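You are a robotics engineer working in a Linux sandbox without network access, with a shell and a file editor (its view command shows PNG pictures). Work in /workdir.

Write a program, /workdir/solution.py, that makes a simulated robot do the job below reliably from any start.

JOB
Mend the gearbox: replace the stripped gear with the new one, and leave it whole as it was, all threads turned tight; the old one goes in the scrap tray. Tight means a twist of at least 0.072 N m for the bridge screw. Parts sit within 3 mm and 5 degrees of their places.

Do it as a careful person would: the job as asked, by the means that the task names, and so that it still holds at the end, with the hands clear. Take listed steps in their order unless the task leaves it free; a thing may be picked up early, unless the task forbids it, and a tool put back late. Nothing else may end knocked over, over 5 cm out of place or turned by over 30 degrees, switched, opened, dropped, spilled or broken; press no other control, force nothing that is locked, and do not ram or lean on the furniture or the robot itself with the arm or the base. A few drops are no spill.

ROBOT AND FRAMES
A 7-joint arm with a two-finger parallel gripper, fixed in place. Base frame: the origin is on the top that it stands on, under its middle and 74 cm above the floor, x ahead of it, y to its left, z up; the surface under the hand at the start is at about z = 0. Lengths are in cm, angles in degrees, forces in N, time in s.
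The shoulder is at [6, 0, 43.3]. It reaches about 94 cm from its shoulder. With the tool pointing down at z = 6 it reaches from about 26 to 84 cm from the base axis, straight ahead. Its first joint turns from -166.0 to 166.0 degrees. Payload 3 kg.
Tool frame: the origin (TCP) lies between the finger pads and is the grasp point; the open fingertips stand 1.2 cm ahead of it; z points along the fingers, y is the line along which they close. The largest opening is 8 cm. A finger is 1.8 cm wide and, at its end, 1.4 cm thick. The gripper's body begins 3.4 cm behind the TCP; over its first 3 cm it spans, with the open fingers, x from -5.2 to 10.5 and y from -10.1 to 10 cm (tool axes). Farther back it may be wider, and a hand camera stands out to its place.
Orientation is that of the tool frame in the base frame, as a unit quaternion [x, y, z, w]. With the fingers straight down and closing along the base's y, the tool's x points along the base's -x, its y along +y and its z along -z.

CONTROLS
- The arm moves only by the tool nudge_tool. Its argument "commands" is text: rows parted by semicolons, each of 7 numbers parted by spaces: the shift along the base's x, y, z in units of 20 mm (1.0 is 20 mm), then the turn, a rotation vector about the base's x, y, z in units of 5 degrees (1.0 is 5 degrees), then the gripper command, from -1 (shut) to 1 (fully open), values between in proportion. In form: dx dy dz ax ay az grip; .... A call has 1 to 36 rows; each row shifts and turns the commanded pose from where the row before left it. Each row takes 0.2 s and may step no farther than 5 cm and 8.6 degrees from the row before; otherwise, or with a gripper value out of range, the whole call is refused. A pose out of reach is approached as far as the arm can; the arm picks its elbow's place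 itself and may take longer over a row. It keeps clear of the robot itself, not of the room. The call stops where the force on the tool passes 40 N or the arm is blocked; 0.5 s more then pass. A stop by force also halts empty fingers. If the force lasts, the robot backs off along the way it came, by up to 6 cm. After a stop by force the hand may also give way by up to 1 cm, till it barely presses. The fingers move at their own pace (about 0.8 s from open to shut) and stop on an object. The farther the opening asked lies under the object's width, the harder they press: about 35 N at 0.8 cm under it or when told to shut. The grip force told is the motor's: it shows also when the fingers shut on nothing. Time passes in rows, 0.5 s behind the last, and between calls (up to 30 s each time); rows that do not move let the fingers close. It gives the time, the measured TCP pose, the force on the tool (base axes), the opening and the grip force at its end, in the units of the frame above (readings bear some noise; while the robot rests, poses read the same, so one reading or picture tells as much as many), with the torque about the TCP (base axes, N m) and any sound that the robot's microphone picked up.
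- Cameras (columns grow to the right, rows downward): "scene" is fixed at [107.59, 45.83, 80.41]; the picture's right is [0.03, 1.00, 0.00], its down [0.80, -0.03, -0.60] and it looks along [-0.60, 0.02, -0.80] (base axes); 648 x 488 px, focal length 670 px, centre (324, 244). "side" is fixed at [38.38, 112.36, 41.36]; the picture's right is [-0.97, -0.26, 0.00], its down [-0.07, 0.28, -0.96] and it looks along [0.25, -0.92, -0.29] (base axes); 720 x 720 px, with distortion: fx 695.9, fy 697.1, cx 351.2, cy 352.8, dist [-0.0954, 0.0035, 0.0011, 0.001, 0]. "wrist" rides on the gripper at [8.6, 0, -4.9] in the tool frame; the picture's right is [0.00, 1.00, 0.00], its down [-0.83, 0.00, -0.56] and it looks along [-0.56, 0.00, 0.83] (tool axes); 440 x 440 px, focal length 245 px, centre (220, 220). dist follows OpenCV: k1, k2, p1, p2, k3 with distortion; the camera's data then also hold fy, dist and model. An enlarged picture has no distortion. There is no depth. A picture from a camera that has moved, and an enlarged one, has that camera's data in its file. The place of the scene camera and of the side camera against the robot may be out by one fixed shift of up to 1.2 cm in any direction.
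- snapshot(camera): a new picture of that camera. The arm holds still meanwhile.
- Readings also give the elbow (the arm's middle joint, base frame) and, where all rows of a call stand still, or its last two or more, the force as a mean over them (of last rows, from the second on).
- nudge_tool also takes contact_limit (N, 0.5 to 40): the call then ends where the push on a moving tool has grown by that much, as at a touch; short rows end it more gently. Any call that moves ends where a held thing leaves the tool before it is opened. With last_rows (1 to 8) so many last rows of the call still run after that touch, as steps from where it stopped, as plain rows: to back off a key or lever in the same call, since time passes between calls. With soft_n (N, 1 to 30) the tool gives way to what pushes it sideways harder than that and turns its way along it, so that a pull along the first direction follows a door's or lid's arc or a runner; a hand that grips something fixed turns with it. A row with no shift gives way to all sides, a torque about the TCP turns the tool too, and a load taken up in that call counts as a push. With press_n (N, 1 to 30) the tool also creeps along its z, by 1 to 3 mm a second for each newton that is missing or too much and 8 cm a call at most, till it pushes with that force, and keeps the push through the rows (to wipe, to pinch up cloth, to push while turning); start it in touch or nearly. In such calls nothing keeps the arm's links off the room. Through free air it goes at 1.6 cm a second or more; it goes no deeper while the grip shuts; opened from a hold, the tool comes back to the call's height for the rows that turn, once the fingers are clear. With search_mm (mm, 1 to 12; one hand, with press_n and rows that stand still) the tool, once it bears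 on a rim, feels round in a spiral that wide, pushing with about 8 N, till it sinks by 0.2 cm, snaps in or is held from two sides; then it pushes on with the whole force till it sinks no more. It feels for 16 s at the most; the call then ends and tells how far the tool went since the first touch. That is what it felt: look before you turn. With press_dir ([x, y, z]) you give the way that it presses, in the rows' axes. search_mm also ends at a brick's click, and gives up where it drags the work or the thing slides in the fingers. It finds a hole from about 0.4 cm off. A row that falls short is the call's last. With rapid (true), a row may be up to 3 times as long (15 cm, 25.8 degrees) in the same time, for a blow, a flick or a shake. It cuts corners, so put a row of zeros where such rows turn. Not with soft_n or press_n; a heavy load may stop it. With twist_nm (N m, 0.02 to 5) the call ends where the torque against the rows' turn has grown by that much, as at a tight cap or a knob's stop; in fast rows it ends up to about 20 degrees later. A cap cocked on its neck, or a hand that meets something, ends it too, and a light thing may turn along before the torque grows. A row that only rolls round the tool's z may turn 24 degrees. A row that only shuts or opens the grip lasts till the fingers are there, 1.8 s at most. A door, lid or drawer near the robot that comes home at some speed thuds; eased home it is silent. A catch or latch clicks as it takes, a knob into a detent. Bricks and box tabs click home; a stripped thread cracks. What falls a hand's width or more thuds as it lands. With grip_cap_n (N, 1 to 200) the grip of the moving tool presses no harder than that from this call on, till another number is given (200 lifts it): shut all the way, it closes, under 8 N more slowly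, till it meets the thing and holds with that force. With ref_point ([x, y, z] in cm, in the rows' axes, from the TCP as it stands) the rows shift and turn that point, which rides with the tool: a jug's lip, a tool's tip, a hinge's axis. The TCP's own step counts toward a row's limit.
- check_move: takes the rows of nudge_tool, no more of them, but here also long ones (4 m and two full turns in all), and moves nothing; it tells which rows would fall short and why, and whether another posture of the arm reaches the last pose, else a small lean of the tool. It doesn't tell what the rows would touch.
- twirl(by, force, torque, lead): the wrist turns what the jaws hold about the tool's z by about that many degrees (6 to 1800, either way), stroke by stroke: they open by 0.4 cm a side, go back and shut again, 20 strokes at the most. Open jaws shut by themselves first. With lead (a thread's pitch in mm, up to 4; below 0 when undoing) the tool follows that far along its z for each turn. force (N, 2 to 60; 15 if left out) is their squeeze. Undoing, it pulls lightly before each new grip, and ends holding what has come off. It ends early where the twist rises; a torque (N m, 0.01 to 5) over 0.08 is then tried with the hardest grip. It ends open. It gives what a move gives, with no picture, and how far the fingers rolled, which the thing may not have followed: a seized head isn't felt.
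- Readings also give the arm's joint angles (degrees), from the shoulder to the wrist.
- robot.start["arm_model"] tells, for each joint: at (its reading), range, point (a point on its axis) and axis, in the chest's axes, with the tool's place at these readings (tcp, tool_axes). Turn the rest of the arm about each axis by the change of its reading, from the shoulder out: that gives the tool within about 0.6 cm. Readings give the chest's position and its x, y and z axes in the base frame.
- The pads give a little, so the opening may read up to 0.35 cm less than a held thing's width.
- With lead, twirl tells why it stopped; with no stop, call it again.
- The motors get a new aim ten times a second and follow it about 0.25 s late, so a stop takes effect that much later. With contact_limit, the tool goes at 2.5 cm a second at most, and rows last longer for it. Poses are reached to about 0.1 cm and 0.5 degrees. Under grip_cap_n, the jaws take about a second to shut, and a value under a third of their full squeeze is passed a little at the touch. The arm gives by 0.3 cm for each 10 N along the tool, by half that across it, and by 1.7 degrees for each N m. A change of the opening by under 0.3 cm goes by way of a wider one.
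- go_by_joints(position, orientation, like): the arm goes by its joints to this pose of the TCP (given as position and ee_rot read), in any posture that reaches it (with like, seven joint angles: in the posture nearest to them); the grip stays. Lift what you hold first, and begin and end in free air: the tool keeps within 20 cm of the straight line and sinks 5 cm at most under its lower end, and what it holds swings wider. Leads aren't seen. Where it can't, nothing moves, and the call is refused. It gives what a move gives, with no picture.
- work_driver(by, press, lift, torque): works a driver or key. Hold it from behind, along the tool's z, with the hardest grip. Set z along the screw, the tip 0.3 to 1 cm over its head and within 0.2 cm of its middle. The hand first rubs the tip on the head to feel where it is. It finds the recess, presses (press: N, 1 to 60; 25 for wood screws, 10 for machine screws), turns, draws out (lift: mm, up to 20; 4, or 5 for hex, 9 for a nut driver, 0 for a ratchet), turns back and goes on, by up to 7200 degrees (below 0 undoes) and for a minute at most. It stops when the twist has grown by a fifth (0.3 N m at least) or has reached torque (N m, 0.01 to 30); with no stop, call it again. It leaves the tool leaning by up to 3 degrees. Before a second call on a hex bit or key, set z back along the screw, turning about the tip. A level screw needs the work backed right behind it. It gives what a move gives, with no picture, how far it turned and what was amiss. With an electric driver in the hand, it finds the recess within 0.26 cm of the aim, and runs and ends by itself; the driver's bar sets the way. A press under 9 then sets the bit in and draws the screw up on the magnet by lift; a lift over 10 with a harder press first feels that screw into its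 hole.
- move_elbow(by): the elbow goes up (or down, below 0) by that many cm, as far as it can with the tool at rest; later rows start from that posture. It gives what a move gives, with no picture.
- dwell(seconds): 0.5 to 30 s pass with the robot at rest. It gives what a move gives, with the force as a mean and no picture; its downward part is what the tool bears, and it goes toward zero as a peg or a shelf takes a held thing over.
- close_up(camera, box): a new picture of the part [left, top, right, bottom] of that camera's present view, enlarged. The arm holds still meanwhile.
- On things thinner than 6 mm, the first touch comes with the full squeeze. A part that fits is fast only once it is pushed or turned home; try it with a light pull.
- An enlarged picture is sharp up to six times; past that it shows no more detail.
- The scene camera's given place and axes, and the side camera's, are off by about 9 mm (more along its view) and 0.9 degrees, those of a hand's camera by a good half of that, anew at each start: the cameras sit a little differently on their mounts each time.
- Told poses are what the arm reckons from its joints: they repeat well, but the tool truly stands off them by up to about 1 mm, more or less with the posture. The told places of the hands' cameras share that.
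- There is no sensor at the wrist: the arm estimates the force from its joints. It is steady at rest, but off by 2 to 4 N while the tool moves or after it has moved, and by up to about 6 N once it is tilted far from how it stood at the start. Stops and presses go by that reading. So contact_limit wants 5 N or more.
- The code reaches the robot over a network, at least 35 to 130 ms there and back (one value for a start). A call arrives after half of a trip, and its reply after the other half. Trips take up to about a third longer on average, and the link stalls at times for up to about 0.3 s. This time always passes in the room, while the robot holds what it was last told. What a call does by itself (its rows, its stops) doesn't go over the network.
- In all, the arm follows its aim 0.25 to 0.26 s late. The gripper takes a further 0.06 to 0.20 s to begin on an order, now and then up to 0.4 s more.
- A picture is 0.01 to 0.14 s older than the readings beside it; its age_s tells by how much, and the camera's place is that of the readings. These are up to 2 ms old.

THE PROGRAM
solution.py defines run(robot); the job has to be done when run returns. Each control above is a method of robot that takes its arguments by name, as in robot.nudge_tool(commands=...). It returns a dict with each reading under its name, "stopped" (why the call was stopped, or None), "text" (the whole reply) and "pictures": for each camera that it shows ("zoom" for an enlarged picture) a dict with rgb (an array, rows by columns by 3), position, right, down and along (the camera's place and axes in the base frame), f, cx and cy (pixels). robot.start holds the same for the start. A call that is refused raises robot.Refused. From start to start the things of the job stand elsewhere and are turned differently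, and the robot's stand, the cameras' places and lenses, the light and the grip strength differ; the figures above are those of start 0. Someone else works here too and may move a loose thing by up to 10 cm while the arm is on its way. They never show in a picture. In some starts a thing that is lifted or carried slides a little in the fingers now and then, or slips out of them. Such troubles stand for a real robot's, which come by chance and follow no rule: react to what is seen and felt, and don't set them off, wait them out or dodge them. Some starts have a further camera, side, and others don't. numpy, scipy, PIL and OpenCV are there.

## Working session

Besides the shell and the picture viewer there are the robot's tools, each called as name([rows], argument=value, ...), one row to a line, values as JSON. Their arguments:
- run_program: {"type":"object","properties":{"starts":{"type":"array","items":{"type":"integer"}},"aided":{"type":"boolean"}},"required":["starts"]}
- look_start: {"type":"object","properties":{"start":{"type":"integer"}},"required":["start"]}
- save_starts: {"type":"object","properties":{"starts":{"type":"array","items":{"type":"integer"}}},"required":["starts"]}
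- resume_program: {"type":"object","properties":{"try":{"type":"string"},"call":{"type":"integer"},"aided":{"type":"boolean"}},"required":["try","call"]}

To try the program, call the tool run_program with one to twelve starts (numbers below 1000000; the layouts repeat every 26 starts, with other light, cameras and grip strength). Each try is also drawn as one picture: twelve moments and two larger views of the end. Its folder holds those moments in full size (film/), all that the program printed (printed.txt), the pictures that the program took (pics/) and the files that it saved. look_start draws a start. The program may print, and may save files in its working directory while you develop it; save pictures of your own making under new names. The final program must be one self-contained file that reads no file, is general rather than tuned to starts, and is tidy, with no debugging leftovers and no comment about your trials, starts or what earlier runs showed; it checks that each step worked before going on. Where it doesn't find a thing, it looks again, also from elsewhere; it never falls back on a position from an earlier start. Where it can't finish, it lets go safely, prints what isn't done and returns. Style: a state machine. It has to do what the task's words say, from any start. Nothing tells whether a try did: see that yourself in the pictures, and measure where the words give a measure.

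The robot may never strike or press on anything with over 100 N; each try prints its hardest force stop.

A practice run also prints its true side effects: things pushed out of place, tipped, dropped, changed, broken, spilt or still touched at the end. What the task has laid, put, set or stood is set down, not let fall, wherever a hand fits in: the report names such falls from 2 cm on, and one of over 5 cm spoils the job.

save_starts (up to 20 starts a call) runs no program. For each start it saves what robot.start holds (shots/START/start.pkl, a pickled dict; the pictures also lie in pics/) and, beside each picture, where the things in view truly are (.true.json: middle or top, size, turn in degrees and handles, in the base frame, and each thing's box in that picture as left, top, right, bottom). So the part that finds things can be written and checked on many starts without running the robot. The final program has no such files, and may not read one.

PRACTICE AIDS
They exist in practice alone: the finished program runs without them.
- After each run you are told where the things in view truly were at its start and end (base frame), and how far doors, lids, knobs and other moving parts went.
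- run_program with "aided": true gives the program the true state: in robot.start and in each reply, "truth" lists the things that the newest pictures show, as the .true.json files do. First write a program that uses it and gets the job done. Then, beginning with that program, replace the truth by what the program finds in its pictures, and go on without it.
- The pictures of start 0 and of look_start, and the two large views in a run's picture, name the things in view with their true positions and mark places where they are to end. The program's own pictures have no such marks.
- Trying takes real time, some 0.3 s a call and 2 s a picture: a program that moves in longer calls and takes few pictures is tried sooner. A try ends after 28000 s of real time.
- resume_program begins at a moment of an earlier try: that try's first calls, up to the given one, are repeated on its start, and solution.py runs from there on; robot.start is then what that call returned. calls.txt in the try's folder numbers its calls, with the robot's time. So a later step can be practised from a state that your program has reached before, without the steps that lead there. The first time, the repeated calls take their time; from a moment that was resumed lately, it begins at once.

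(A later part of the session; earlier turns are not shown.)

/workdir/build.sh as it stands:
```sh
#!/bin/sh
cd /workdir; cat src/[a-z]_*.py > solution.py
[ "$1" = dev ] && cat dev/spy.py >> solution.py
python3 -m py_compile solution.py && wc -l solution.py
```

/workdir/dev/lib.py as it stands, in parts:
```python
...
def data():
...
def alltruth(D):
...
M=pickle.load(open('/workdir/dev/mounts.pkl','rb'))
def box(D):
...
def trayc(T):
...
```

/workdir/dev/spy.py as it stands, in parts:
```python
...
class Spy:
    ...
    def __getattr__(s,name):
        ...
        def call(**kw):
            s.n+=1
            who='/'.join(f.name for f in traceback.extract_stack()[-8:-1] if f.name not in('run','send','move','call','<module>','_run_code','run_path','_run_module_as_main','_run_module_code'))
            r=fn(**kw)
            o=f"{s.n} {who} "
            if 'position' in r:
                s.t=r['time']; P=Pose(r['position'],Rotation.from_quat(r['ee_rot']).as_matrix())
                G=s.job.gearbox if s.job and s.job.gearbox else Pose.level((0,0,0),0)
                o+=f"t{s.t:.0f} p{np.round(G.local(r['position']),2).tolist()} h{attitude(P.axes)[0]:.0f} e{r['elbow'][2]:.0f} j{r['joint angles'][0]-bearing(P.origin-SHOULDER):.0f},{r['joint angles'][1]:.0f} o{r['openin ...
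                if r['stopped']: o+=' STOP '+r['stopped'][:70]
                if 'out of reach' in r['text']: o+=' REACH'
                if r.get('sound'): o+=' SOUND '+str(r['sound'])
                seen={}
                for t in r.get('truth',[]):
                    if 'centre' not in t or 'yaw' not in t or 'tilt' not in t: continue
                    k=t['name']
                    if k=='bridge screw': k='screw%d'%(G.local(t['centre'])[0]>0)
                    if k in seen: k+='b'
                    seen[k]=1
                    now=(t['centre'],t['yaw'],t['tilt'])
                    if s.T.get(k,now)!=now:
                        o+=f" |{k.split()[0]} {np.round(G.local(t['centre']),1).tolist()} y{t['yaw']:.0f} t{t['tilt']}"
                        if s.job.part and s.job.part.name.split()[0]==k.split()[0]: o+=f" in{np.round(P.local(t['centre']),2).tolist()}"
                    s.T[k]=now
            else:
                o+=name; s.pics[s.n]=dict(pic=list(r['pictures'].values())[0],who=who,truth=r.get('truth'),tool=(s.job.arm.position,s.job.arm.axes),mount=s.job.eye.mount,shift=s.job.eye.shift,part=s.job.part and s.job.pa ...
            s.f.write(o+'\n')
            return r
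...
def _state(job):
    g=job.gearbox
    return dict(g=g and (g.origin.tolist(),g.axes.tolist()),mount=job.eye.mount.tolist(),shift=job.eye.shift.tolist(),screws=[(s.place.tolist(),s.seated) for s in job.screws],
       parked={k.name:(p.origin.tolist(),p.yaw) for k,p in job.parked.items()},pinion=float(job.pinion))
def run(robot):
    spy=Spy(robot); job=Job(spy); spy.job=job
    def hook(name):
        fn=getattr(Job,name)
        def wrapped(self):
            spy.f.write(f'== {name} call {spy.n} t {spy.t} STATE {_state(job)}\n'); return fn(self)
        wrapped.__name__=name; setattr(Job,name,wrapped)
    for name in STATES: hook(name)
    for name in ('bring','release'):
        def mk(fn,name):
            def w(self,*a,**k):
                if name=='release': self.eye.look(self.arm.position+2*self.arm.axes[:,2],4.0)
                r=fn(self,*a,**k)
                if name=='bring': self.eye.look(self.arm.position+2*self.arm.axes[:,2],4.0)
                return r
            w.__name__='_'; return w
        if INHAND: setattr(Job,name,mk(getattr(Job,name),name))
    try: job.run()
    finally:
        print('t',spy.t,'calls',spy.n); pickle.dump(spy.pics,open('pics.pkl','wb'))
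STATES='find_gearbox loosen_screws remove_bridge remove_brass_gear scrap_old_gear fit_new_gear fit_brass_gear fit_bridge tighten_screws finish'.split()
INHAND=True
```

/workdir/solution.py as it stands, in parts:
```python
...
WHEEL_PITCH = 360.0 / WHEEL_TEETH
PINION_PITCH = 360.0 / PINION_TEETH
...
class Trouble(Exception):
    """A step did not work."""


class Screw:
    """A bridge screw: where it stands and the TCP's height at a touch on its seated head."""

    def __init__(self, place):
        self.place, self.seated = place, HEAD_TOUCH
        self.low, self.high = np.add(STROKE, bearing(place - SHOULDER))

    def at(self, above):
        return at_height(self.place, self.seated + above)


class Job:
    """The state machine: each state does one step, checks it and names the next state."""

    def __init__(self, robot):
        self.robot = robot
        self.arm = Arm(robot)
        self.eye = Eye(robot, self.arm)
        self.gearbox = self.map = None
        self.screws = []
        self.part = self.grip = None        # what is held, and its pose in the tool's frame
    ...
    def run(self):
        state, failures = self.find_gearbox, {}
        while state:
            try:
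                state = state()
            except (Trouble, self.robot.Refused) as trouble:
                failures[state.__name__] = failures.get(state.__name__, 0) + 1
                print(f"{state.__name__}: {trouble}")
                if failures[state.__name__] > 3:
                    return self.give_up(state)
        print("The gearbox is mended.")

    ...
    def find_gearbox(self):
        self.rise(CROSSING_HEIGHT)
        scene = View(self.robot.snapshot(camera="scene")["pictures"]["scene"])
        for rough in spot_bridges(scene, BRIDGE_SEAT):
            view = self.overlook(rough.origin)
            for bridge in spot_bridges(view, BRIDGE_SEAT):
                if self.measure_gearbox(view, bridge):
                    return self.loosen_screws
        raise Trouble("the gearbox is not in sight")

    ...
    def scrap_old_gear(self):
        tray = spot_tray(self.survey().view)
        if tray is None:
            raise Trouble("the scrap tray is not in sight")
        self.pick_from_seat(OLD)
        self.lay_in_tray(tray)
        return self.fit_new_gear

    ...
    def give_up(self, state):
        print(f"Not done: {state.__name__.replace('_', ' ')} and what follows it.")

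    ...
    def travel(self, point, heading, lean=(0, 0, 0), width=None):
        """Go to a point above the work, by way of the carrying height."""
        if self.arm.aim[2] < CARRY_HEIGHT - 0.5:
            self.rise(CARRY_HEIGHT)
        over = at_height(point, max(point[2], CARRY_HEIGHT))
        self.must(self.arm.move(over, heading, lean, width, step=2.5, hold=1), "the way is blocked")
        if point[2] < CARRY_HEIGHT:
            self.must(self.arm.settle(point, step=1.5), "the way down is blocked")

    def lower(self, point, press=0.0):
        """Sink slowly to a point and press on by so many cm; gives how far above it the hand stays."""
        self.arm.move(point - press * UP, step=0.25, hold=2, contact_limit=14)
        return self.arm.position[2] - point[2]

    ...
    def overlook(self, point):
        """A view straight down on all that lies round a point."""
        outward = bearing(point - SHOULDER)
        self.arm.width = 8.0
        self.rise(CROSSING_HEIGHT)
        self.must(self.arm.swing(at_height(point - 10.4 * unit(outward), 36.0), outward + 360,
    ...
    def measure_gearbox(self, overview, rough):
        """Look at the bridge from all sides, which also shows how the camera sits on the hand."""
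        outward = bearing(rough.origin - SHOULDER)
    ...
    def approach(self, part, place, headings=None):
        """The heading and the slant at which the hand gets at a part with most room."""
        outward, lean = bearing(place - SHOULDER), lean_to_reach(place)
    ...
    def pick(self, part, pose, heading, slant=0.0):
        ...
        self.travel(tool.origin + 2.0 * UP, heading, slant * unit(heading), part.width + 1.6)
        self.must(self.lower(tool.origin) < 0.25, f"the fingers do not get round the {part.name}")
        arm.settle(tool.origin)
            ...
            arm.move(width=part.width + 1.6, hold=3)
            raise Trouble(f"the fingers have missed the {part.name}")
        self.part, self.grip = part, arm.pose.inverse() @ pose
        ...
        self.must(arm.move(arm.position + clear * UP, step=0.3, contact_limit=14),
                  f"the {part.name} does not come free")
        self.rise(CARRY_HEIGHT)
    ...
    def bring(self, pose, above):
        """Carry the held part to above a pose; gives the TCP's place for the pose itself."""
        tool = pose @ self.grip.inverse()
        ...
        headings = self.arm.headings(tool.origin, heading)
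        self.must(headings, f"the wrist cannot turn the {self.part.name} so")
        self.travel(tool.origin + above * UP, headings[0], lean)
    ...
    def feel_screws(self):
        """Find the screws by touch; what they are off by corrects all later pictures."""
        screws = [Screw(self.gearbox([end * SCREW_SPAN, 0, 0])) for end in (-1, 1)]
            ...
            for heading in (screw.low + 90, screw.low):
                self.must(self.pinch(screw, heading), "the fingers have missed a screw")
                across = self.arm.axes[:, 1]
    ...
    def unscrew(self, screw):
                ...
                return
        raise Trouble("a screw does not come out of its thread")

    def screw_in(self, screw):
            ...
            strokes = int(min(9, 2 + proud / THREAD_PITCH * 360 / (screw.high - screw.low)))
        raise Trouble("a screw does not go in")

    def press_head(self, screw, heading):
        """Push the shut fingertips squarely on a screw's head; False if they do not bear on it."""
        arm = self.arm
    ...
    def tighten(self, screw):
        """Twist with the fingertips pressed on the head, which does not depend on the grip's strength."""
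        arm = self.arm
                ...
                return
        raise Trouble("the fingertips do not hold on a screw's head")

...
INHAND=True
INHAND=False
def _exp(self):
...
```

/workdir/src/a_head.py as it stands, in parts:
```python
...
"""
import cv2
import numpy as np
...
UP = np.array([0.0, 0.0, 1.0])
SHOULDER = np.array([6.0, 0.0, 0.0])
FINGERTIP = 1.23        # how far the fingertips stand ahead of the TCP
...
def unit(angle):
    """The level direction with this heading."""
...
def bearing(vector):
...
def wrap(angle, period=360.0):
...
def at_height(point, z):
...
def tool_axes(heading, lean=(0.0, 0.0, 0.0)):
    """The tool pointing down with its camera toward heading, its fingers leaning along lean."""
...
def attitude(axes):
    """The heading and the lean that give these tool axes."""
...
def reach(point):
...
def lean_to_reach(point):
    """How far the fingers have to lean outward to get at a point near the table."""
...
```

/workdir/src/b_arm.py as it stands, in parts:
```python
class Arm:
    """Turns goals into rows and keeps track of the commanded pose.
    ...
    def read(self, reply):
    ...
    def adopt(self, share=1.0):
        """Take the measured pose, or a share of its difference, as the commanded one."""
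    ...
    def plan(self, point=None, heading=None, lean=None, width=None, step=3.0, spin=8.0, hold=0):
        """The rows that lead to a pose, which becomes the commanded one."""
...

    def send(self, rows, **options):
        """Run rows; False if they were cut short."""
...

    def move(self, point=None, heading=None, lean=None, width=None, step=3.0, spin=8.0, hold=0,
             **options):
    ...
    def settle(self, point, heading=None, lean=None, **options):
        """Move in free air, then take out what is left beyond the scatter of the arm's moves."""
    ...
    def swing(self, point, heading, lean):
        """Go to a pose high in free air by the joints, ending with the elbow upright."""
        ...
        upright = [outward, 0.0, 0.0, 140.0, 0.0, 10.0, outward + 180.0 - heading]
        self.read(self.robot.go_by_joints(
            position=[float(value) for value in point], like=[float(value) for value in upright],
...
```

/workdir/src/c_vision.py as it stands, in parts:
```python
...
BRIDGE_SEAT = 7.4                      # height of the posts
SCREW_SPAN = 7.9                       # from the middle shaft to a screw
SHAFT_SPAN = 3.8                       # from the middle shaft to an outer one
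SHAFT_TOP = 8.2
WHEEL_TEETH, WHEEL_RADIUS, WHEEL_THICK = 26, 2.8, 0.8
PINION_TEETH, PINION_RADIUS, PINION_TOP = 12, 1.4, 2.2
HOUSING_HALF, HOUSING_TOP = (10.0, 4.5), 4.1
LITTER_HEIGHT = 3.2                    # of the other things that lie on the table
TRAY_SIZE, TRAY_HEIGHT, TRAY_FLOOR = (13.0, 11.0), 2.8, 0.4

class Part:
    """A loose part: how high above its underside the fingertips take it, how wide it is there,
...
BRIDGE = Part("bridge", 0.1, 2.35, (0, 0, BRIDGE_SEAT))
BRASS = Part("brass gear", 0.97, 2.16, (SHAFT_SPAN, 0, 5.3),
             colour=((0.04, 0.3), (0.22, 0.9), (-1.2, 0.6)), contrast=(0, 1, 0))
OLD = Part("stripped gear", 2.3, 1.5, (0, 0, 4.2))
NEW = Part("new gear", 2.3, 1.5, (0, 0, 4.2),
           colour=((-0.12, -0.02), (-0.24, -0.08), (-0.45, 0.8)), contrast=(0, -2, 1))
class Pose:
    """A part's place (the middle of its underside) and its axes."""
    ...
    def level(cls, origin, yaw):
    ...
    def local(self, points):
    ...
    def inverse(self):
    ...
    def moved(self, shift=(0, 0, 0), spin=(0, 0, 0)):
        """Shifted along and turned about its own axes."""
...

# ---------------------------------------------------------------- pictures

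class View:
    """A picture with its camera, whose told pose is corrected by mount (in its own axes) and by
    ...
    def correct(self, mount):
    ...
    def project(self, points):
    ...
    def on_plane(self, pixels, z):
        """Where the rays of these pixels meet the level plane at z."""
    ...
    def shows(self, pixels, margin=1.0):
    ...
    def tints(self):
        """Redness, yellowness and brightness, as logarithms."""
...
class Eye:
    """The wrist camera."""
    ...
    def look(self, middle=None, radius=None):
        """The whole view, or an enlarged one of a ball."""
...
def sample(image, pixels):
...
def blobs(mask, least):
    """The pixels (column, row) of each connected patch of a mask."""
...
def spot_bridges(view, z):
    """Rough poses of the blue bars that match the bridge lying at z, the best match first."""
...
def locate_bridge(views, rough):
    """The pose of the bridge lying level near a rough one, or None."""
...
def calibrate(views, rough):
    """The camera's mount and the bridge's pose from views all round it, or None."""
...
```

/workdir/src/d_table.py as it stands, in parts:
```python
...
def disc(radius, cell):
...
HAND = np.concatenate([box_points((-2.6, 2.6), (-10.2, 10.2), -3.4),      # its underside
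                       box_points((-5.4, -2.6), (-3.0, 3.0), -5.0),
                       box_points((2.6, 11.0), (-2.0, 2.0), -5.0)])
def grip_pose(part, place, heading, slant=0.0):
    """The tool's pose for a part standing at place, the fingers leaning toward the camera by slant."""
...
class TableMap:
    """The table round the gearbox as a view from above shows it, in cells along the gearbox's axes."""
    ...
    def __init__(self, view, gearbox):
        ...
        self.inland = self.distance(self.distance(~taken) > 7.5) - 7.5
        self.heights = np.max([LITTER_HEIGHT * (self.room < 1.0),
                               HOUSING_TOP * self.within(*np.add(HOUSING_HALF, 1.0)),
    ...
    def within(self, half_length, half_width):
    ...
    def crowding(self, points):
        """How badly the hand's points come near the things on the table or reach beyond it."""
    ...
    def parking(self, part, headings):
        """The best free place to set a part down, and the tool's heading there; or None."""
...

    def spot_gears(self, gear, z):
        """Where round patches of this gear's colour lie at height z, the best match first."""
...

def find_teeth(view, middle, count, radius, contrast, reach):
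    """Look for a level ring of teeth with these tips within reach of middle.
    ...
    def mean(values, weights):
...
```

View /workdir/dev/m1.png

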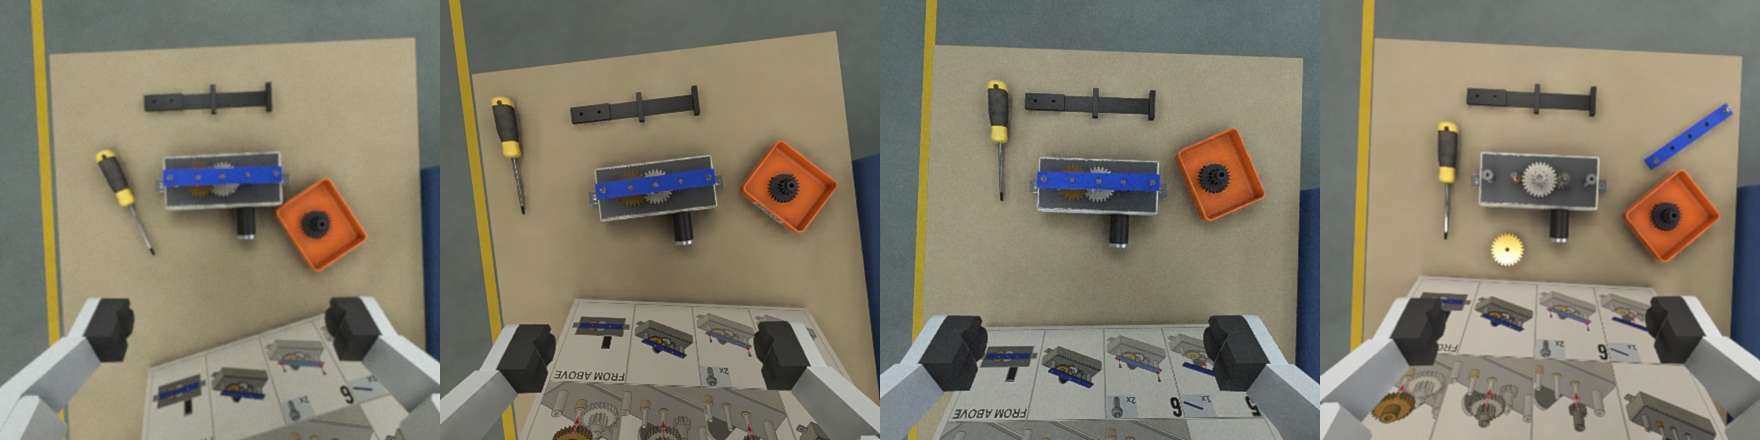

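```bash
cd /workdir && cp -r src dev/src_034 && python3 - <<'EOF'
s=open('src/c_vision.py').read()
s=s.replace('''OLD = Part("stripped gear", 2.3, 1.5, (0, 0, 4.2))
''','''OLD = Part("stripped gear", 2.3, 1.5, (0, 0, 4.2),
           colour=((-0.14, 0.3), (-0.3, -0.03), (-1.7, -0.55)), contrast=(0, 0, -1))
''')
s=s.replace("TRAY_SIZE, TRAY_HEIGHT, TRAY_FLOOR = (13.0, 11.0), 2.8, 0.4","TRAY_HEIGHT, TRAY_FLOOR = 2.8, 0.4")
open('src/c_vision.py','w').write(s)
s=open('src/d_table.py').read()
a=s.index("    def spot_gears"); b=s.index("def find_teeth")
s=s[:a]+'''    def block(self, place):
        """Note that something lies at a place that looked free."""
        self.room = np.minimum(self.room, np.linalg.norm(self.points - at_height(place, 0.0), axis=-1) - 4.0)

    def open_table(self):
        return (self.inland > 1.0) & ~self.within(*HOUSING_HALF)

    def spot_gears(self, gear):
        """Where round patches of this gear's colour lie on the table, the best match first."""
        colours = self.colours(WHEEL_THICK)
        low, high = np.array(gear.colour).T[..., None, None]
        mask = (np.all((colours > low) & (colours < high), axis=0) & self.seen).astype(np.float32)
        radius = np.abs(disc(4.5, self.CELL))
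        face, ring = radius < 2.3, (radius > 3.3) & (radius < 4.5)
        score = cv2.filter2D(mask, -1, face / face.sum() - ring / ring.sum()) * self.open_table()
        found = []
        while score.max() > 0.45 and len(found) < 3:
            best = self.points[np.unravel_index(np.argmax(score), score.shape)]
            score[np.linalg.norm(self.points - best, axis=-1) < 5.0] = 0.0
            found.append(best)
        return found


def spot_tray(view, near):
    """The middle of the orange tray's floor, or None if too little of the tray shows."""
    cell = 0.25
    flat = disc(45.0, cell)
    points = at_height(near, TRAY_HEIGHT / 2) + np.stack([flat.real, flat.imag, 0 * flat.real], -1)
    pixels = view.project(points)
    red, yellow, _ = view.tints()
    orange = (sample(red, pixels) > 0.42) & (sample(yellow, pixels) > 0.3) & view.shows(pixels)
    outline = np.zeros(orange.shape, np.uint8)
    for cells in sorted(blobs(ndimage.binary_opening(orange), 400), key=len)[-1:]:
        cv2.fillConvexPoly(outline, cv2.convexHull(cells.astype(np.int32)), 1)
    room = ndimage.distance_transform_edt(outline) * cell
    if not 4.0 < room.max() < 8.0:
        return None
    return at_height(points[room > room.max() - 0.5].mean(0), TRAY_FLOOR)


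'''+s[b:]
s+='''

def locate_gear(view, gear, rough):
    """The pose of a gear lying near a rough place, or None.  Its x runs through a gap of the
    wheel and, for the new gear, through a tooth of the pinion too."""
    middle, tooth, clear = find_teeth(view, rough + WHEEL_THICK * UP, WHEEL_TEETH, WHEEL_RADIUS,
                                      gear.contrast, 2.0)
    gaps = tooth + WHEEL_PITCH * (np.arange(WHEEL_TEETH // 2) + 0.5)
    if gear is NEW:
        _, tooth, _ = find_teeth(view, at_height(middle, rough[2] + PINION_TOP), PINION_TEETH,
                                 PINION_RADIUS, (0, 0, 1), 0.08)
    yaw = gaps[np.argmin(np.abs(wrap(gaps - tooth, PINION_PITCH)))]
    return Pose.level(at_height(middle, rough[2]), yaw) if clear > 0.5 else None
'''
open('src/d_table.py','w').write(s)
s=open('src/c_vision.py').read()
s=s.replace('''HOUSING_HALF, HOUSING_TOP''','''WHEEL_PITCH, PINION_PITCH = 360.0 / WHEEL_TEETH, 360.0 / PINION_TEETH
HOUSING_HALF, HOUSING_TOP''',1)
open('src/c_vision.py','w').write(s)
EOF
cat > src/f_job.py <<'EOF'
# ---------------------------------------------------------------- the job

CARRY_HEIGHT = 14.0         # of the TCP: what it holds clears the shafts and the loose screws
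CROSSING_HEIGHT = 34.0      # of the TCP: clear of the standing leaflet
SURVEY_PLACES = ((0, 0, 0), (-16, -6, 0), (16, -6, 0))      # in the gearbox's frame
HEAD_TOUCH = 9.63           # height of the TCP with the shut fingers on a seated screw's head
HEAD_HEIGHT = 0.4
THREAD_DEPTH = 0.49         # how far a screw rises till its thread lets go
STROKE = (85.0, 365.0)      # headings between which a screw is turned, from the arm's bearing
STROKE_LEAD = 0.08 * (STROKE[1] - STROKE[0]) / 360.0
TIGHT_PRESS = 33.0          # fingertips that slip on a head under this push twist it by 0.11 N m
RETRIES = 4


class Trouble(Exception):
    """A step did not work."""


def must(worked, what):
    if not worked:
        raise Trouble(what)


class Screw:
    """A bridge screw: where it stands and the TCP's height at a touch on its seated head."""

    def __init__(self, place):
        self.place, self.seated = place, HEAD_TOUCH
        self.low, self.high = np.add(STROKE, bearing(place - SHOULDER))
        self.free, self.tight = False, True

    def at(self, above):
        return at_height(self.place, self.seated + above)


class Job:
    """The state machine: each state does one step, checks it and names the next state."""

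    def __init__(self, robot):
        self.robot = robot
        self.arm = Arm(robot)
        self.eye = Eye(robot, self.arm)
        self.gearbox = self.map = None
        self.screws = []
        self.mounted = {BRIDGE, BRASS, OLD}
        self.part = self.grip = None        # what is held, and its pose in the tool's frame
        self.scrapped = False
        self.bridge_yaw = 0.0               # as it was last held
        self.bridge_gap = 0.0               # how far it was last felt to stand above the posts
        self.pinion = 0.0                   # how far the new gear stands turned on its shaft

    def run(self):
        state, failures = self.find_gearbox, Counter()
        while state:
            try:
                state = state()
            except (Trouble, self.robot.Refused) as trouble:
                slipped = self.part and not self.holding()
                print(f"{state.__name__}: {f'the {self.part.name} has slipped out' if slipped else trouble}")
                self.free_hand()
                failures[state] += 1
                if failures[state] > RETRIES:
                    state = self.give_up

    # ------------------------------------------------------------ states

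    def find_gearbox(self):
        scene = View(self.robot.snapshot(camera="scene")["pictures"]["scene"])
        places = [bridge.origin for bridge in spot_bridges(scene, BRIDGE_SEAT)]
        for place in places + [scene.on_plane(scene.centre, 0.0)]:
            view = self.overlook(place)
            for bridge in spot_bridges(view, BRIDGE_SEAT):
                if self.measure_gearbox(view, bridge):
                    return self.loosen_screws
        raise Trouble("the gearbox is not in sight")

    def loosen_screws(self):
        if not self.screws:
            self.feel_screws()
        for screw in self.screws:
            if not screw.free:
                self.unscrew(screw)
        return self.remove_bridge

    def remove_bridge(self):
        self.take_off(BRIDGE)
        return self.remove_brass_gear

    def remove_brass_gear(self):
        self.take_off(BRASS)
        return self.scrap_old_gear

    def scrap_old_gear(self):
        if OLD in self.mounted or not self.check_scrap():
            tray = self.find_tray()
            self.fetch(OLD)
            self.lay_in_tray(tray)
            must(self.check_scrap(), "the stripped gear does not lie in the tray")
        return self.finish if NEW in self.mounted else self.fit_new_gear

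    def fit_new_gear(self):
        self.fetch(NEW)
        offset = self.arm.heading - self.held().yaw

        def cost(turned):
            return abs(wrap(turned, PINION_PITCH)) + max(0.0, abs(wrap(turned + offset, 180.0)) - 35.0)

        self.pinion = self.fit_gear(min(WHEEL_PITCH * np.arange(WHEEL_TEETH), key=cost))
        return self.fit_brass_gear

    def fit_brass_gear(self):
        self.fetch(BRASS)
        meshing = -self.pinion * PINION_TEETH / WHEEL_TEETH
        across = self.held().yaw - self.arm.heading
        self.fit_gear(across + wrap(meshing - across, WHEEL_PITCH))
        return self.fit_bridge

    def fit_bridge(self):
        self.fetch(BRIDGE)
        self.insert(self.seat(BRIDGE))
        self.release()
        self.bridge_gap = max(self.touch(screw.at(-HEAD_HEIGHT) + 0.26 * (self.gearbox.origin - screw.place),
                                         self.along_bridge(screw.place)) for screw in self.screws)
        must(self.bridge_gap < 0.15, f"the bridge stays {self.bridge_gap:.1f} cm above the posts")
        return self.tighten_screws

    def tighten_screws(self):
        for screw in self.screws:
            if screw.free:
                self.screw_in(screw)
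        for screw in self.screws:
            if not screw.tight:
                self.tighten(screw)
        return self.finish

    def finish(self):
        if not self.check_scrap():
            return self.scrap_old_gear
        must(locate_bridge([self.survey().view], self.seat(BRIDGE)), "the bridge is not seen in its place")
        print("The gearbox is mended.")
        return None

    def give_up(self):
        steps = {"scrapping the stripped gear": self.scrapped,
                 **{f"fitting the {part.name}": part in self.mounted for part in (NEW, BRASS, BRIDGE)},
                 "tightening the screws": all(screw.tight for screw in self.screws)}
        print("Not done:", ", ".join(step for step, done in steps.items() if not done) or "the last check")
        return None

    # ------------------------------------------------------------ moving

    def way_up(self):
        """The rows that lead straight up to the carrying height."""
        arm = self.arm
        return arm.plan(at_height(arm.aim, CARRY_HEIGHT), step=1.5) if arm.aim[2] < CARRY_HEIGHT - 0.3 else []

    def travel(self, point, heading, lean=(0, 0, 0), width=None):
        """Go to a point above the work, by way of the carrying height."""
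        arm = self.arm
        if arm.aim[2] > CROSSING_HEIGHT - 1.0:
            must(arm.swing(at_height(point, 26.0), heading, lean), "the way is blocked")
        over = at_height(point, max(point[2], CARRY_HEIGHT))
        must(arm.send(self.way_up() + arm.plan(over, heading, lean, width, step=2.5, hold=1)),
             "the way is blocked")
        if point[2] < CARRY_HEIGHT:
            must(arm.settle(point, step=1.5), "the way down is blocked")

    def lower(self, point, press=0.0):
        """Sink slowly to a point and press on by so many cm; gives how far above it the hand stays."""
        self.arm.move(point - press * UP, step=0.25, hold=2, contact_limit=14)
        return self.arm.position[2] - point[2]

    def touch(self, point, heading):
        """How far above a point the TCP stays when the shut fingers come down on what is there."""
        self.travel(point + 1.3 * UP, heading, width=0.0)
        above = self.lower(point, 0.3)
        self.arm.move(point + max(1.0, above + 0.5) * UP, step=0.7)
        return above

    def along_bridge(self, point):
        return self.arm.headings(point, self.gearbox.yaw, 180.0)[0]

    # ------------------------------------------------------------ looking

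    def overlook(self, point):
        """A view straight down on all that lies round a point."""
        arm, outward = self.arm, bearing(point - SHOULDER)
        place = at_height(point - 10.4 * unit(outward), 36.0)
        if np.linalg.norm(arm.aim - place) > 0.5:
            rows = self.way_up() + arm.plan(at_height(arm.aim, max(arm.aim[2], CROSSING_HEIGHT)), width=8.0)
            must(arm.send(rows) and arm.swing(place, outward + 360, 34 * unit(outward)), "the way is blocked")
        return self.eye.look()

    def survey(self, place=SURVEY_PLACES[0]):
        self.map = TableMap(self.overlook(self.gearbox(place)), self.gearbox)
        return self.map

    def inspect(self, point, radius):
        """An enlarged view from close above of what lies at a point."""
        outward = bearing(point - SHOULDER)
        far = reach(point) > 68.0
        heading = outward + (360 if far else 180)
        self.travel(at_height(point - 5.5 * unit(heading), CARRY_HEIGHT + point[2] / 2), heading,
                    (20 if far else 0) * unit(heading), 8.0)
        return self.eye.look(point, radius)

    def measure_gearbox(self, overview, rough):
        """Look at the bridge from all sides, which also shows how the camera sits on the hand."""
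        outward = bearing(rough.origin - SHOULDER)
        first = outward + 360 + np.clip(wrap(rough.yaw + 90 - outward, 180.0), -15, 15)
        views = [overview]
        for quarter, (back, z) in enumerate([(3.0, 17.0), (0.0, 18.0)] * 2):
            heading = first - 90 * quarter
            self.travel(at_height(rough.origin - back * unit(heading), z), heading)
            views.append(self.eye.look(rough.origin, 10.5))
        result = calibrate(views, rough)
        if result is None:
            return False
        self.eye.mount, bridge = result
        overview.correct(self.eye.mount)
        rims = np.array([[[end * SHAFT_SPAN, side * 1.9, -1.3] for side in (-1, 1)] for end in (1, -1)])
        yellow = sample(overview.tints()[1], overview.project(bridge(rims))).mean(1)
        self.gearbox = Pose.level(at_height(bridge.origin, 0.0), bridge.yaw + 180 * np.argmax(yellow))
        return abs(yellow[0] - yellow[1]) > 0.2

    def spot(self, part):
        """A part's rough pose on the table, looked for from several places; or None."""
        for place in SURVEY_PLACES:
            table = self.survey(place)
            if part is BRIDGE:
                found = (bridge for bridge in spot_bridges(table.view, 0.0)
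                         if table.at(table.open_table(), bridge.origin[None]).all())
            else:
                found = (locate_gear(self.eye.look(rough, 5.0), part, rough)
                         for rough in table.spot_gears(part))
            pose = next(filter(None, found), None)
            if pose:
                return pose
        return None

    def locate(self, part, rough):
        """A part's exact pose from close above; the bridge's x points as when it was last held."""
        if part is BRIDGE:
            yaw = self.bridge_yaw + wrap(rough.yaw - self.bridge_yaw, 180.0)
            pose = locate_bridge([self.inspect(rough.origin, 10.5)], Pose.level(rough.origin, yaw))
        else:
            pose = locate_gear(self.inspect(rough.origin, 5.0), part, rough.origin)
        must(pose, f"the {part.name} is no longer where it was seen")
        return pose

    def find_tray(self):
        for place in SURVEY_PLACES:
            tray = spot_tray(self.survey(place).view, self.gearbox.origin)
            if tray is not None:
                return tray
        raise Trouble("the scrap tray is not in sight")

    def check_scrap(self):
        tray, gear = self.find_tray(), self.spot(OLD)
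        self.scrapped = bool(gear) and np.linalg.norm(gear.origin - tray) < 3.6
        return self.scrapped

    # ------------------------------------------------------------ picking and placing

    def seat(self, part, turned=0.0):
        return self.gearbox.moved(part.seat, turned * UP)

    def held(self):
        return self.arm.pose @ self.grip

    def holding(self):
        return self.part is not None and abs(self.arm.opening - self.part.width) < 0.35

    def approach(self, part, place, headings=None):
        """The heading and the slant at which the hand gets at a part with most room."""
        outward, lean = bearing(place - SHOULDER), lean_to_reach(place)
        if headings is None:
            headings = outward + (np.arange(315.0, 376.0, 5.0) if lean else np.arange(90.0, 376.0, 5.0))
        ways = [(heading, lean / np.cos(np.radians(heading - outward)) if lean else 0.0)
                for heading in headings]
        return min(ways, key=lambda way: self.map.crowding(grip_pose(part, place, *way)(HAND))
                   + 0.1 * way[1] + 0.001 * abs(way[0] - self.arm.heading))

    def fetch(self, part):
        """Take a part from wherever it lies on the table, or else from its place in the gearbox."""
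        rough = None if part in self.mounted else self.spot(part)
        if rough:
            pose = self.locate(part, rough)
            headings = self.arm.headings(pose.origin, pose.yaw, 180.0) if part is BRIDGE else None
            self.pick(part, pose, *self.approach(part, pose.origin, headings))
        else:
            must(part is not OLD or NEW not in self.mounted, "the stripped gear is not in sight")
            pose = self.seat(part).moved((self.bridge_gap if part is BRIDGE else 0.0) * UP)
            self.pick(part, pose, self.along_bridge(pose.origin))

    def pick(self, part, pose, heading, slant=0.0):
        arm = self.arm
        tool = grip_pose(part, pose.origin, heading, slant)
        self.travel(tool.origin + 2.0 * UP, heading, slant * unit(heading), part.width + 1.6)
        short = self.lower(tool.origin)
        must(short < 1.6, f"the fingers do not get round the {part.name}")
        raised = (short + 0.1 if short > 0.15 else 0.0) * UP
        arm.send(arm.plan(tool.origin + raised, hold=1) + arm.plan(width=0.0, hold=4))
        if abs(arm.opening - part.width) > 0.25:
            arm.move(width=part.width + 1.6, hold=3)
            raise Trouble(f"the fingers have missed the {part.name}")
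        self.part, self.grip = part, arm.pose.inverse() @ pose.moved(raised)
        self.grip.origin[1] = 0.0
        clear = max(0.6, SHAFT_TOP + 0.3 - pose.origin[2]) if pose.origin[2] > 1.0 else 0.6
        must(arm.move(arm.position + clear * UP, step=0.4, contact_limit=14),
             f"the {part.name} does not come free")
        self.mounted.discard(part)

    def bring(self, pose, above):
        """Carry the held part to above a pose; gives the TCP's place for the pose itself."""
        tool = pose @ self.grip.inverse()
        heading, lean = attitude(tool.axes)
        headings = self.arm.headings(tool.origin, heading)
        must(headings, f"the wrist cannot turn the {self.part.name} so")
        self.travel(tool.origin + above * UP, headings[0], lean)
        must(self.holding(), "the hand is empty")
        return tool.origin

    def release(self, gap=1.2):
        """Take the push off the held part and open the fingers by a gap."""
        arm = self.arm
        if self.part is BRIDGE:
            self.bridge_yaw = self.held().yaw
        rows = arm.plan(at_height(arm.aim, max(arm.aim[2], arm.position[2])), hold=1)
        arm.send(rows + arm.plan(width=self.part.width + gap, hold=3))
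        self.part = self.grip = None

    def set_down(self, pose):
        """Lower the held part till it rests at a pose and let go; False if something is in the way.
        It may have slid in the fingers, so it may touch early or late."""
        point = self.bring(pose, 2.0)
        short = self.lower(point, 0.15)
        if short < 0.0:
            short = self.lower(point, 1.2) if short < -0.1 else short
        if short < 1.0:
            self.release()
        return short < 1.0

    def put_aside(self):
        """Set the held part down on a free spot of the table."""
        arm = self.arm
        for _ in range(3):
            headings = bearing(arm.aim - SHOULDER) + np.arange(105.0, 350.0, 10.0)
            spot = self.map.parking(self.part, sorted(headings, key=lambda other: abs(other - arm.heading)))
            if spot is None:
                break
            if self.set_down(Pose.level(spot[0], self.held().yaw + spot[1] - arm.heading)):
                return
            self.map.block(spot[0])
        raise Trouble(f"there is no room for the {self.part.name}")

    def free_hand(self):
        """After a trouble: set down what is still held and draw the hand back."""
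        arm = self.arm
        arm.adopt()
        try:
            if self.holding():
                self.put_aside()
        except (Trouble, self.robot.Refused):
            arm.adopt()
            self.lower(at_height(arm.aim, FINGERTIP))
        if self.part:
            self.release()
        arm.send(arm.plan(width=max(arm.width, arm.opening + 0.8), hold=2) + self.way_up())

    def take_off(self, part):
        """Lift a part out of the gearbox and lay it aside."""
        if part in self.mounted:
            self.survey()
            self.fetch(part)
            self.put_aside()
        if not self.spot(part):
            self.mounted.add(part)
            raise Trouble(f"the {part.name} does not lie on the table")

    def lay_in_tray(self, tray):
        """Set the stripped gear down in the tray, once a look from above shows the tray to be there."""
        for z in (CARRY_HEIGHT, CARRY_HEIGHT, 20.0, 20.0, 26.0):
            place = tray - (1.3 if lean_to_reach(tray) else 0.0) * unit(bearing(tray - SHOULDER))
            heading, slant = self.approach(OLD, place)
            pose = Pose(place + WHEEL_RADIUS * np.sin(np.radians(slant)) * UP,
                        tool_axes(heading, slant * unit(heading)) @ self.grip.axes)
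            self.bring(pose, z - (pose @ self.grip.inverse()).origin[2])
            seen = spot_tray(self.eye.look(), tray)
            if seen is not None and np.linalg.norm(seen - tray) < 1.5 and self.set_down(pose):
                return
            tray = tray if seen is None else seen
        raise Trouble("the stripped gear does not come down in the tray")

    def insert(self, seat):
        """Slide the held part down its shaft as far as it goes; gives the TCP's place for its seat."""
        arm, part = self.arm, self.part
        on_top = SHAFT_TOP - seat.origin[2]
        point = self.bring(seat, on_top + 1.3)
        if self.lower(point, 0.2) > on_top - 0.3:
            arm.move(hold=2, press_n=10, search_mm=6)
            arm.adopt()
            point = at_height(arm.position, point[2])
            must(self.lower(point, 0.2) < on_top - 0.3, f"the {part.name} does not go onto its shaft")
        must(self.holding(), "the hand is empty")
        self.mounted.add(part)
        return point

    def fit_gear(self, turned):
        """Put the held gear on its shaft, turned so or by half a turn more, and push it home with
        the fingertips.  While it rides on the next gear's teeth it is turned by parts of a tooth.
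        Gives how it stands turned in the end."""
        arm, part = self.arm, self.part
        middle = bearing(self.seat(part).origin - SHOULDER) + np.mean(Arm.ROLL_RANGE)
        heading = arm.heading - self.held().yaw + self.seat(part, turned).yaw
        turned += 180.0 * (abs(wrap(heading - middle)) > 90.0)
        point = self.insert(self.seat(part, turned))
        heading = arm.heading
        self.release(0.7)
        for teeth in (0.0, 0.33, -0.33, 0.5, 0.17, -0.17, 0.0):
            if teeth or arm.heading != heading:
                arm.send(arm.plan(arm.position + 0.15 * UP) + arm.plan(width=0.0, hold=4)
                         + arm.plan(arm.aim + 0.4 * UP, step=0.2)
                         + arm.plan(heading=heading + teeth * WHEEL_PITCH, hold=1)
                         + arm.plan(width=part.width + 0.7, hold=3))
            if self.lower(point, 0.45) < 0.2:
                return turned + teeth * WHEEL_PITCH
        raise Trouble(f"the {part.name} does not mesh")

    # ------------------------------------------------------------ the screws

    def feel_head(self, screw):
        """How far a screw's head stands above its seat."""
        proud = self.touch(screw.at(0.0), self.along_bridge(screw.place))
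        must(proud > -0.25, "a screw's head is not where it should be")
        return proud

    def pinch(self, screw, heading, proud):
        """Open the fingers, turn the wrist to a heading and shut them on a screw's head."""
        arm = self.arm
        point = screw.at(0.6 * np.clip(proud, 0.0, THREAD_DEPTH) - 0.29)
        rows = arm.plan(width=1.8, hold=1) + arm.plan(point + 0.25 * UP, lean=(0, 0, 0), step=0.6)
        rows += arm.plan(heading=heading, spin=22.0, hold=1) + arm.plan(point, hold=1)
        must(arm.send(rows + arm.plan(width=0.0, hold=3)) and 0.6 < arm.opening < 1.0,
             "the fingers have missed a screw")

    def let_go_of_screw(self):
        self.arm.send(self.arm.plan(width=1.8, hold=2) + self.arm.plan(self.arm.aim + 1.0 * UP, step=0.6))

    def feel_screws(self):
        """Find the screws by touch; what they are off by corrects all later pictures."""
        screws = [Screw(self.gearbox([end * SCREW_SPAN, 0, 0])) for end in (-1, 1)]
        for screw in screws:
            screw.seated += self.feel_head(screw)
            must(screw.seated < HEAD_TOUCH + 0.25, "a screw's head is not where it should be")
            for heading in (screw.low + 90, screw.low):
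                self.pinch(screw, heading, 0.0)
                across = self.arm.axes[:, 1]
                screw.place = screw.place + at_height(across, 0) * ((self.arm.position - screw.place) @ across)
            self.let_go_of_screw()
        shift = (screws[0].place + screws[1].place) / 2 - self.gearbox.origin
        self.eye.shift = self.eye.shift + shift
        self.gearbox = Pose(self.gearbox.origin + shift, self.gearbox.axes)
        self.screws = screws

    def unscrew(self, screw):
        """Turn a screw out of its thread, stroke by stroke, and leave it standing in the bridge."""
        arm = self.arm
        screw.tight = False
        proud = self.feel_head(screw)
        for _ in range(12):
            self.pinch(screw, screw.low, proud)
            arm.move(heading=screw.high, spin=22.0)
            proud += STROKE_LEAD
            if proud > THREAD_DEPTH:
                start = arm.position
                arm.move(start + 0.35 * UP, step=0.12, hold=2)
                screw.free = arm.position[2] - start[2] > 0.2 and arm.opening > 0.6
                arm.move(start + 0.1 * UP, step=0.12)
            if screw.free:
                return self.let_go_of_screw()
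        raise Trouble("a screw does not come out of its thread")

    def screw_in(self, screw):
        """Turn a screw in, stroke by stroke, till its head is felt to sit on the bridge."""
        arm = self.arm
        for _ in range(4):
            proud = self.feel_head(screw)
            if proud < 0.04:
                screw.free = False
                return
            for _ in range(int(min(proud, THREAD_DEPTH) / STROKE_LEAD) + 2):
                self.pinch(screw, screw.high, proud)
                push = arm.plan(arm.aim - 0.1 * UP) if proud > THREAD_DEPTH / 2 else []
                arm.send(push + arm.plan(heading=screw.low, spin=22.0))
                proud = min(proud, THREAD_DEPTH) - STROKE_LEAD
            self.let_go_of_screw()
        raise Trouble("a screw does not go in")

    def press_head(self, screw, heading):
        """Push the shut fingertips squarely on a screw's head; False if they do not bear on it."""
        arm = self.arm
        arm.settle(screw.at(0.3), heading, (0, 0, 0), spin=20.0)
        arm.move(hold=3)
        unloaded, step = arm.force, -0.8 * UP
        for _ in range(7):
            if not arm.move(arm.aim + step, step=0.4, hold=3):
                return False
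            force = arm.force - unloaded
            if force[2] > TIGHT_PRESS - 1.5 and np.hypot(*force[:2]) < 3.0:
                break
            step = at_height(0.02 * force, -0.03 * (TIGHT_PRESS + 2.0 - force[2]))
        return force[2] > TIGHT_PRESS - 4.0 and abs(arm.position[2] - screw.seated) < 0.1

    def tighten(self, screw):
        """Twist with the fingertips pressed on the head, which does not depend on the grip's strength."""
        arm = self.arm
        self.travel(screw.at(1.0), screw.low + 175, width=0.0)
        twists = 0
        for _ in range(6):
            if self.press_head(screw, screw.low + 175):
                twists += arm.move(heading=arm.heading - 70, spin=5.0) and arm.position[2] > screw.seated - 0.1
            arm.move(at_height(arm.aim, screw.seated + 0.4), step=0.8)
            screw.tight = twists == 3
            if screw.tight:
                return
        raise Trouble("the fingertips do not hold on a screw's head")


def run(robot):
    Job(robot).run()
EOF
sed -i 's/^import cv2$/from collections import Counter\n\nimport cv2/' src/a_head.py; head -14 src/a_head.py; ./build.sh
```

```text
"""Replace the stripped gear of a gearbox with the new one and close the gearbox again.

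Lengths are in cm, angles in degrees, forces in N.  The gearbox's own frame has its origin on
the table under the middle shaft and its x along the bridge, toward the brass gear.
"""
from collections import Counter

import cv2
import numpy as np
from scipy import ndimage
from scipy.optimize import least_squares, minimize
from scipy.spatial import ConvexHull
from scipy.spatial.transform import Rotation

1125 solution.py
```

```bash
cd /workdir && python3 - <<'EOF'
def sub(f,pairs):
    s=open(f).read()
    for a,b in pairs:
        assert s.count(a)==1,(f,a,s.count(a))
        s=s.replace(a,b)
    open(f,'w').write(s)
def between(f,a,b,new):
    s=open(f).read(); i=s.index(a); j=s.index(b,i) if b else len(s); open(f,'w').write(s[:i]+new+s[j:])
between('src/b_arm.py','    def send(','    def move(','''    def call(self, control, **arguments):
        """Run a control; False if it was refused or cut short."""
        try:
            reply = self.read(control(**arguments))
        except self.robot.Refused:
            return False
        return not reply["stopped"] and "out of reach" not in reply["text"]

    def send(self, rows, **options):
        for first in range(0, len(rows), 36):
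            if not self.call(self.robot.nudge_tool, commands="; ".join(rows[first:first + 36]), **options):
                self.adopt()
                return False
        return True

''')
between('src/b_arm.py','        self.read(self.robot.go_by_joints(',None,'''        arrived = self.call(self.robot.go_by_joints, position=point.tolist(), like=np.array(upright).tolist(),
                            orientation=Rotation.from_matrix(tool_axes(heading, lean)).as_quat().tolist())
        self.adopt()
        return arrived


''')
sub('src/d_table.py',[('''    def open_table(self):
        return (self.inland > 1.0) & ~self.within(*HOUSING_HALF)

''',''),("* self.open_table()","* self.open"),
('''        self.heights = np.max(''','''        self.open = ((self.inland > 1.0) & ~self.within(*HOUSING_HALF)).astype(float)
        self.heights = np.max(''')])
f='src/f_job.py'
between(f,'    def run(self):','    # ------------------------------------------------------------ states','''    def run(self):
        state, visits = self.find_gearbox, Counter()
        while state:
            visits[state] += 1
            if visits[state] > ATTEMPTS:
                state = self.give_up
            try:
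                state = state()
            except Trouble as trouble:
                if self.part and not self.holding():
                    trouble = f"the {self.part.name} has slipped out"
                print(f"{state.__name__}: {trouble}")
                self.free_hand()

''')
between(f,'    def pick(self','    def bring(','''    def pick(self, part, pose, heading, slant=0.0):
        """Take a part that stands at a pose, or a little higher, and lift it free."""
        tool = grip_pose(part, pose.origin, heading, slant)
        self.travel(tool.origin + HOVER * UP, heading, slant * unit(heading), part.width + 1.6)
        short = self.lower(tool.origin)
        must(short < 1.6, f"the fingers do not get round the {part.name}")
        raised = (short + 0.1 if short > 0.15 else 0.0) * UP
        self.grasp(part, pose.moved(raised), tool.origin + raised)
        clear = max(0.6, SHAFT_TOP + 0.3 - pose.origin[2]) if pose.origin[2] > 1.0 else 0.6
        if not self.arm.move(self.arm.position + clear * UP, step=0.4, contact_limit=14):
            if self.holding():
                self.lower(tool.origin + raised)
                self.release()
            raise Trouble(f"the {part.name} does not come free")
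        self.mounted.discard(part)

    def grasp(self, part, pose, point):
        """Shut the fingers, with the TCP at a point, on a part that stands at a pose."""
        arm = self.arm
        arm.send(arm.plan(point, hold=1) + arm.plan(width=0.0, hold=4))
        if abs(arm.opening - part.width) > 0.25:
            arm.move(width=part.width + 1.6, hold=3)
            raise Trouble(f"the fingers have missed the {part.name}")
        self.part, self.grip = part, arm.pose.inverse() @ pose
        self.grip.origin[1] = 0.0

''')
between(f,'    def set_down(','    def put_aside(','''    def set_down(self, pose):
        """Lower the held part, which may have slid down a little in the fingers, till it rests at a
        pose, and let go; False if something is in the way."""
        rests = self.lower(self.bring(pose, HOVER), 0.15) < 1.0
        if rests:
            self.release()
        return rests

''')
between(f,'    def free_hand(','    def take_off(','''    def free_hand(self):
        """After a trouble: set down what is still held and draw the hand back."""
        arm = self.arm
        try:
            if self.holding():
                self.put_aside()
        except Trouble:
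            self.lower(at_height(arm.aim, FINGERTIP))
        if self.part:
            self.release()
        arm.send(arm.plan(width=max(arm.width, arm.opening + 0.8), hold=2) + self.way_up())

''')
between(f,'        heading = arm.heading\n        self.release(0.7)','    # ------------------------------------------------------------ the screws','''        heading = arm.heading
        for teeth in (0.33, -0.33, 0.5, 0.17, -0.17, 0.0):
            self.release(0.7)
            short = self.lower(point, 0.45)
            standing = self.seat(part, turned + arm.heading - heading).moved((short + 0.15) * UP)
            if short < 0.2:
                self.mounted.add(part)
                return standing.yaw - self.gearbox.yaw
            self.grasp(part, standing, point + (short + 0.15) * UP)
            arm.send(arm.plan(arm.aim + 0.4 * UP, step=0.2) + arm.plan(heading=heading + teeth * WHEEL_PITCH))
            self.lower(point, 0.2)
        raise Trouble(f"the {part.name} does not mesh")

''')
sub(f,[("RETRIES = 4","ATTEMPTS = 5"),
("CROSSING_HEIGHT = 34.0 ","HOVER = 3.5                 # the last stretch of a way down, which is gone slowly\nCROSSING_HEIGHT = 34.0 "),
("table.at(table.open_table(), bridge.origin[None]).all())","table.at(table.open, bridge.origin[None]).all())"),
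('''        self.mounted.add(part)
        return point
''','''        return point
'''),
('''        self.release()
        self.bridge_gap =''','''        self.release()
        self.mounted.add(BRIDGE)
        self.bridge_gap ='''),
("step=0.25, hold=2, contact_limit=14","step=0.3, hold=2, contact_limit=14"),
])
s=open('dev/spy.py').read()
s=s.replace("            r=fn(**kw)\n","""            try: r=fn(**kw)
            except s.Refused as e:
                s.f.write(f'{s.n} {who} REFUSED {e}\\n'); print('REFUSED',who,e); raise
""").replace("if r.get('sound')","if 'search_mm' in kw: o+=' TEXT '+r['text'].split('chest')[-1].replace('\\n',' ')[60:400]\n                if r.get('sound')")
s=s.replace("parked={k.name:(p.origin.tolist(),p.yaw) for k,p in job.parked.items()},pinion=float(job.pinion))","mounted=[p.name for p in job.mounted],flags=[(bool(s.free),bool(s.tight)) for s in job.screws],by=float(job.bridge_yaw),pinion=float(job.pinion))")
s=s.replace("INHAND=True","INHAND=False").replace("'run','send','move','call',","'run','send','move','call','wrapped','<genexpr>',")
s=s.replace("    try: job.run()\n","""    if RESUME:
        R=RESUME; job.gearbox=Pose(*R['g']); job.eye.mount=np.array(R['mount']); job.eye.shift=np.array(R['shift'])
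        job.mounted={p for p in (BRIDGE,BRASS,OLD,NEW) if p.name in R['mounted']}; job.bridge_yaw=R['by']; job.pinion=R['pinion']
        for (p,z),(fr,ti) in zip(R['screws'],R['flags']):
            s=Screw(np.array(p)); s.seated=z; s.free=fr; s.tight=ti; job.screws.append(s)
        first=getattr(Job,R['state']); Job.find_gearbox=lambda self: getattr(self,R['state'])
    try: job.run()
""")+"RESUME=None\n"
open('dev/spy.py','w').write(s)
EOF
./build.sh dev; cat > dev/t9.py <<'EOF'
import sys; sys.path.insert(0,'/workdir/dev')
from lib import *
for s,D in data():
    T=alltruth(D); G=box(D)
    view=View(list(D['survey']['pictures'].values())[0] if 'zoom' not in D['survey']['pictures'] else D['survey']['pictures']['zoom'],M[s])
    t=spot_tray(view,G.origin); m=TableMap(view,G)
    print(s,None if t is None else np.round((t-trayc(T)[0])[:2],1),[np.round(G.local(p)[:2]).tolist() for p in m.spot_gears(NEW)[1:]],'old',[np.round(G.local(p)[:2]).tolist() for p in m.spot_gears(OLD)],'brass',len(m.spot_gears(BRASS)))
EOF
python3 dev/t9.py
```

```text
1209 solution.py
0 [ 0.3 -0.4] [[8.0, 34.0], [-35.0, 34.0]] old [[19.0, -2.0], [-4.0, 8.0], [10.0, -15.0]] brass 0
1 [ 0.2 -0.5] [] old [[24.0, -11.0], [-4.0, 8.0], [-8.0, -15.0]] brass 0
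2 [ 0.5 -0.2] [[26.0, 22.0], [-35.0, 34.0]] old [[-4.0, 7.0], [23.0, 0.0], [10.0, -15.0]] brass 0
3 [ 0.4 -0. ] [] old [[17.0, -5.0], [-4.0, 7.0], [11.0, -15.0]] brass 0
4 [ 0.4 -0.2] [[-34.0, 34.0]] old [[-3.0, 8.0], [26.0, -6.0], [11.0, -15.0]] brass 0
5 [0.5 0.1] [[-18.0, 30.0], [-32.0, 25.0]] old [[23.0, -11.0], [-4.0, 7.0], [10.0, -15.0]] brass 0
6 [ 0.5 -0.2] [[-27.0, 22.0]] old [[-4.0, 8.0], [19.0, -5.0], [11.0, -15.0]] brass 1
7 [ 0.4 -0.1] [] old [[25.0, -1.0], [-4.0, 8.0], [-7.0, -15.0]] brass 1
8 [ 0.3 -0.1] [] old [[25.0, -14.0], [-4.0, 8.0], [-7.0, -15.0]] brass 1
9 [ 0.  -0.5] [] old [[-4.0, 8.0], [20.0, 3.0], [-7.0, -14.0]] brass 0
10 [ 0.2 -0.3] [[-28.0, 34.0]] old [[-3.0, 8.0], [21.0, -14.0], [-7.0, -15.0]] brass 1
11 [ 0.1 -0.3] [[29.0, 16.0]] old [[20.0, -2.0], [-4.0, 8.0], [27.0, 24.0]] brass 0
12 [0.1 0. ] [] old [[-4.0, 8.0], [18.0, -13.0], [11.0, -15.0]] brass 0
13 [-0.  -0.3] [[28.0, 22.0]] old [[-4.0, 8.0], [15.0, -7.0], [10.0, -15.0]] brass 0
14 [ 0.3 -0.3] [[-33.0, 34.0], [26.0, 22.0]] old [[23.0, -18.0], [-4.0, 8.0], [-8.0, -15.0]] brass 1
15 [0.4 0.2] [] old [[-4.0, 7.0], [24.0, -17.0], [11.0, -15.0]] brass 0
16 [ 0.4 -0.3] [] old [[-4.0, 8.0], [20.0, 1.0], [25.0, 24.0]] brass 0
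17 [ 0.4 -0.3] [] old [[23.0, -14.0], [-4.0, 8.0], [11.0, -14.0]] brass 0
18 [ 0.2 -0.3] [[-33.0, 34.0]] old [[-4.0, 8.0], [18.0, -6.0], [-8.0, -15.0]] brass 0
19 [ 0.4 -0. ] [] old [[-4.0, 8.0], [23.0, -11.0], [10.0, -15.0]] brass 0
20 [ 0.4 -0.2] [] old [[-4.0, 7.0], [20.0, -9.0], [-7.0, -15.0]] brass 1
21 [ 0.4 -0.1] [[29.0, 16.0]] old [[-4.0, 8.0], [24.0, -9.0], [11.0, -15.0]] brass 0
22 [ 0.4 -0.4] [[29.0, 15.0]] old [[-4.0, 8.0], [19.0, -4.0], [-7.0, -14.0]] brass 1
23 [-0.1 -0.3] [] old [[-4.0, 8.0], [21.0, -8.0], [11.0, -15.0]] brass 1
24 [ 0.  -0.6] [[28.0, 24.0]] old [[19.0, -18.0], [-4.0, 8.0], [10.0, -15.0]] brass 0
25 [0.3 0. ] [] old [[-4.0, 8.0], [21.0, -8.0], [10.0, -15.0]] brass 1
```

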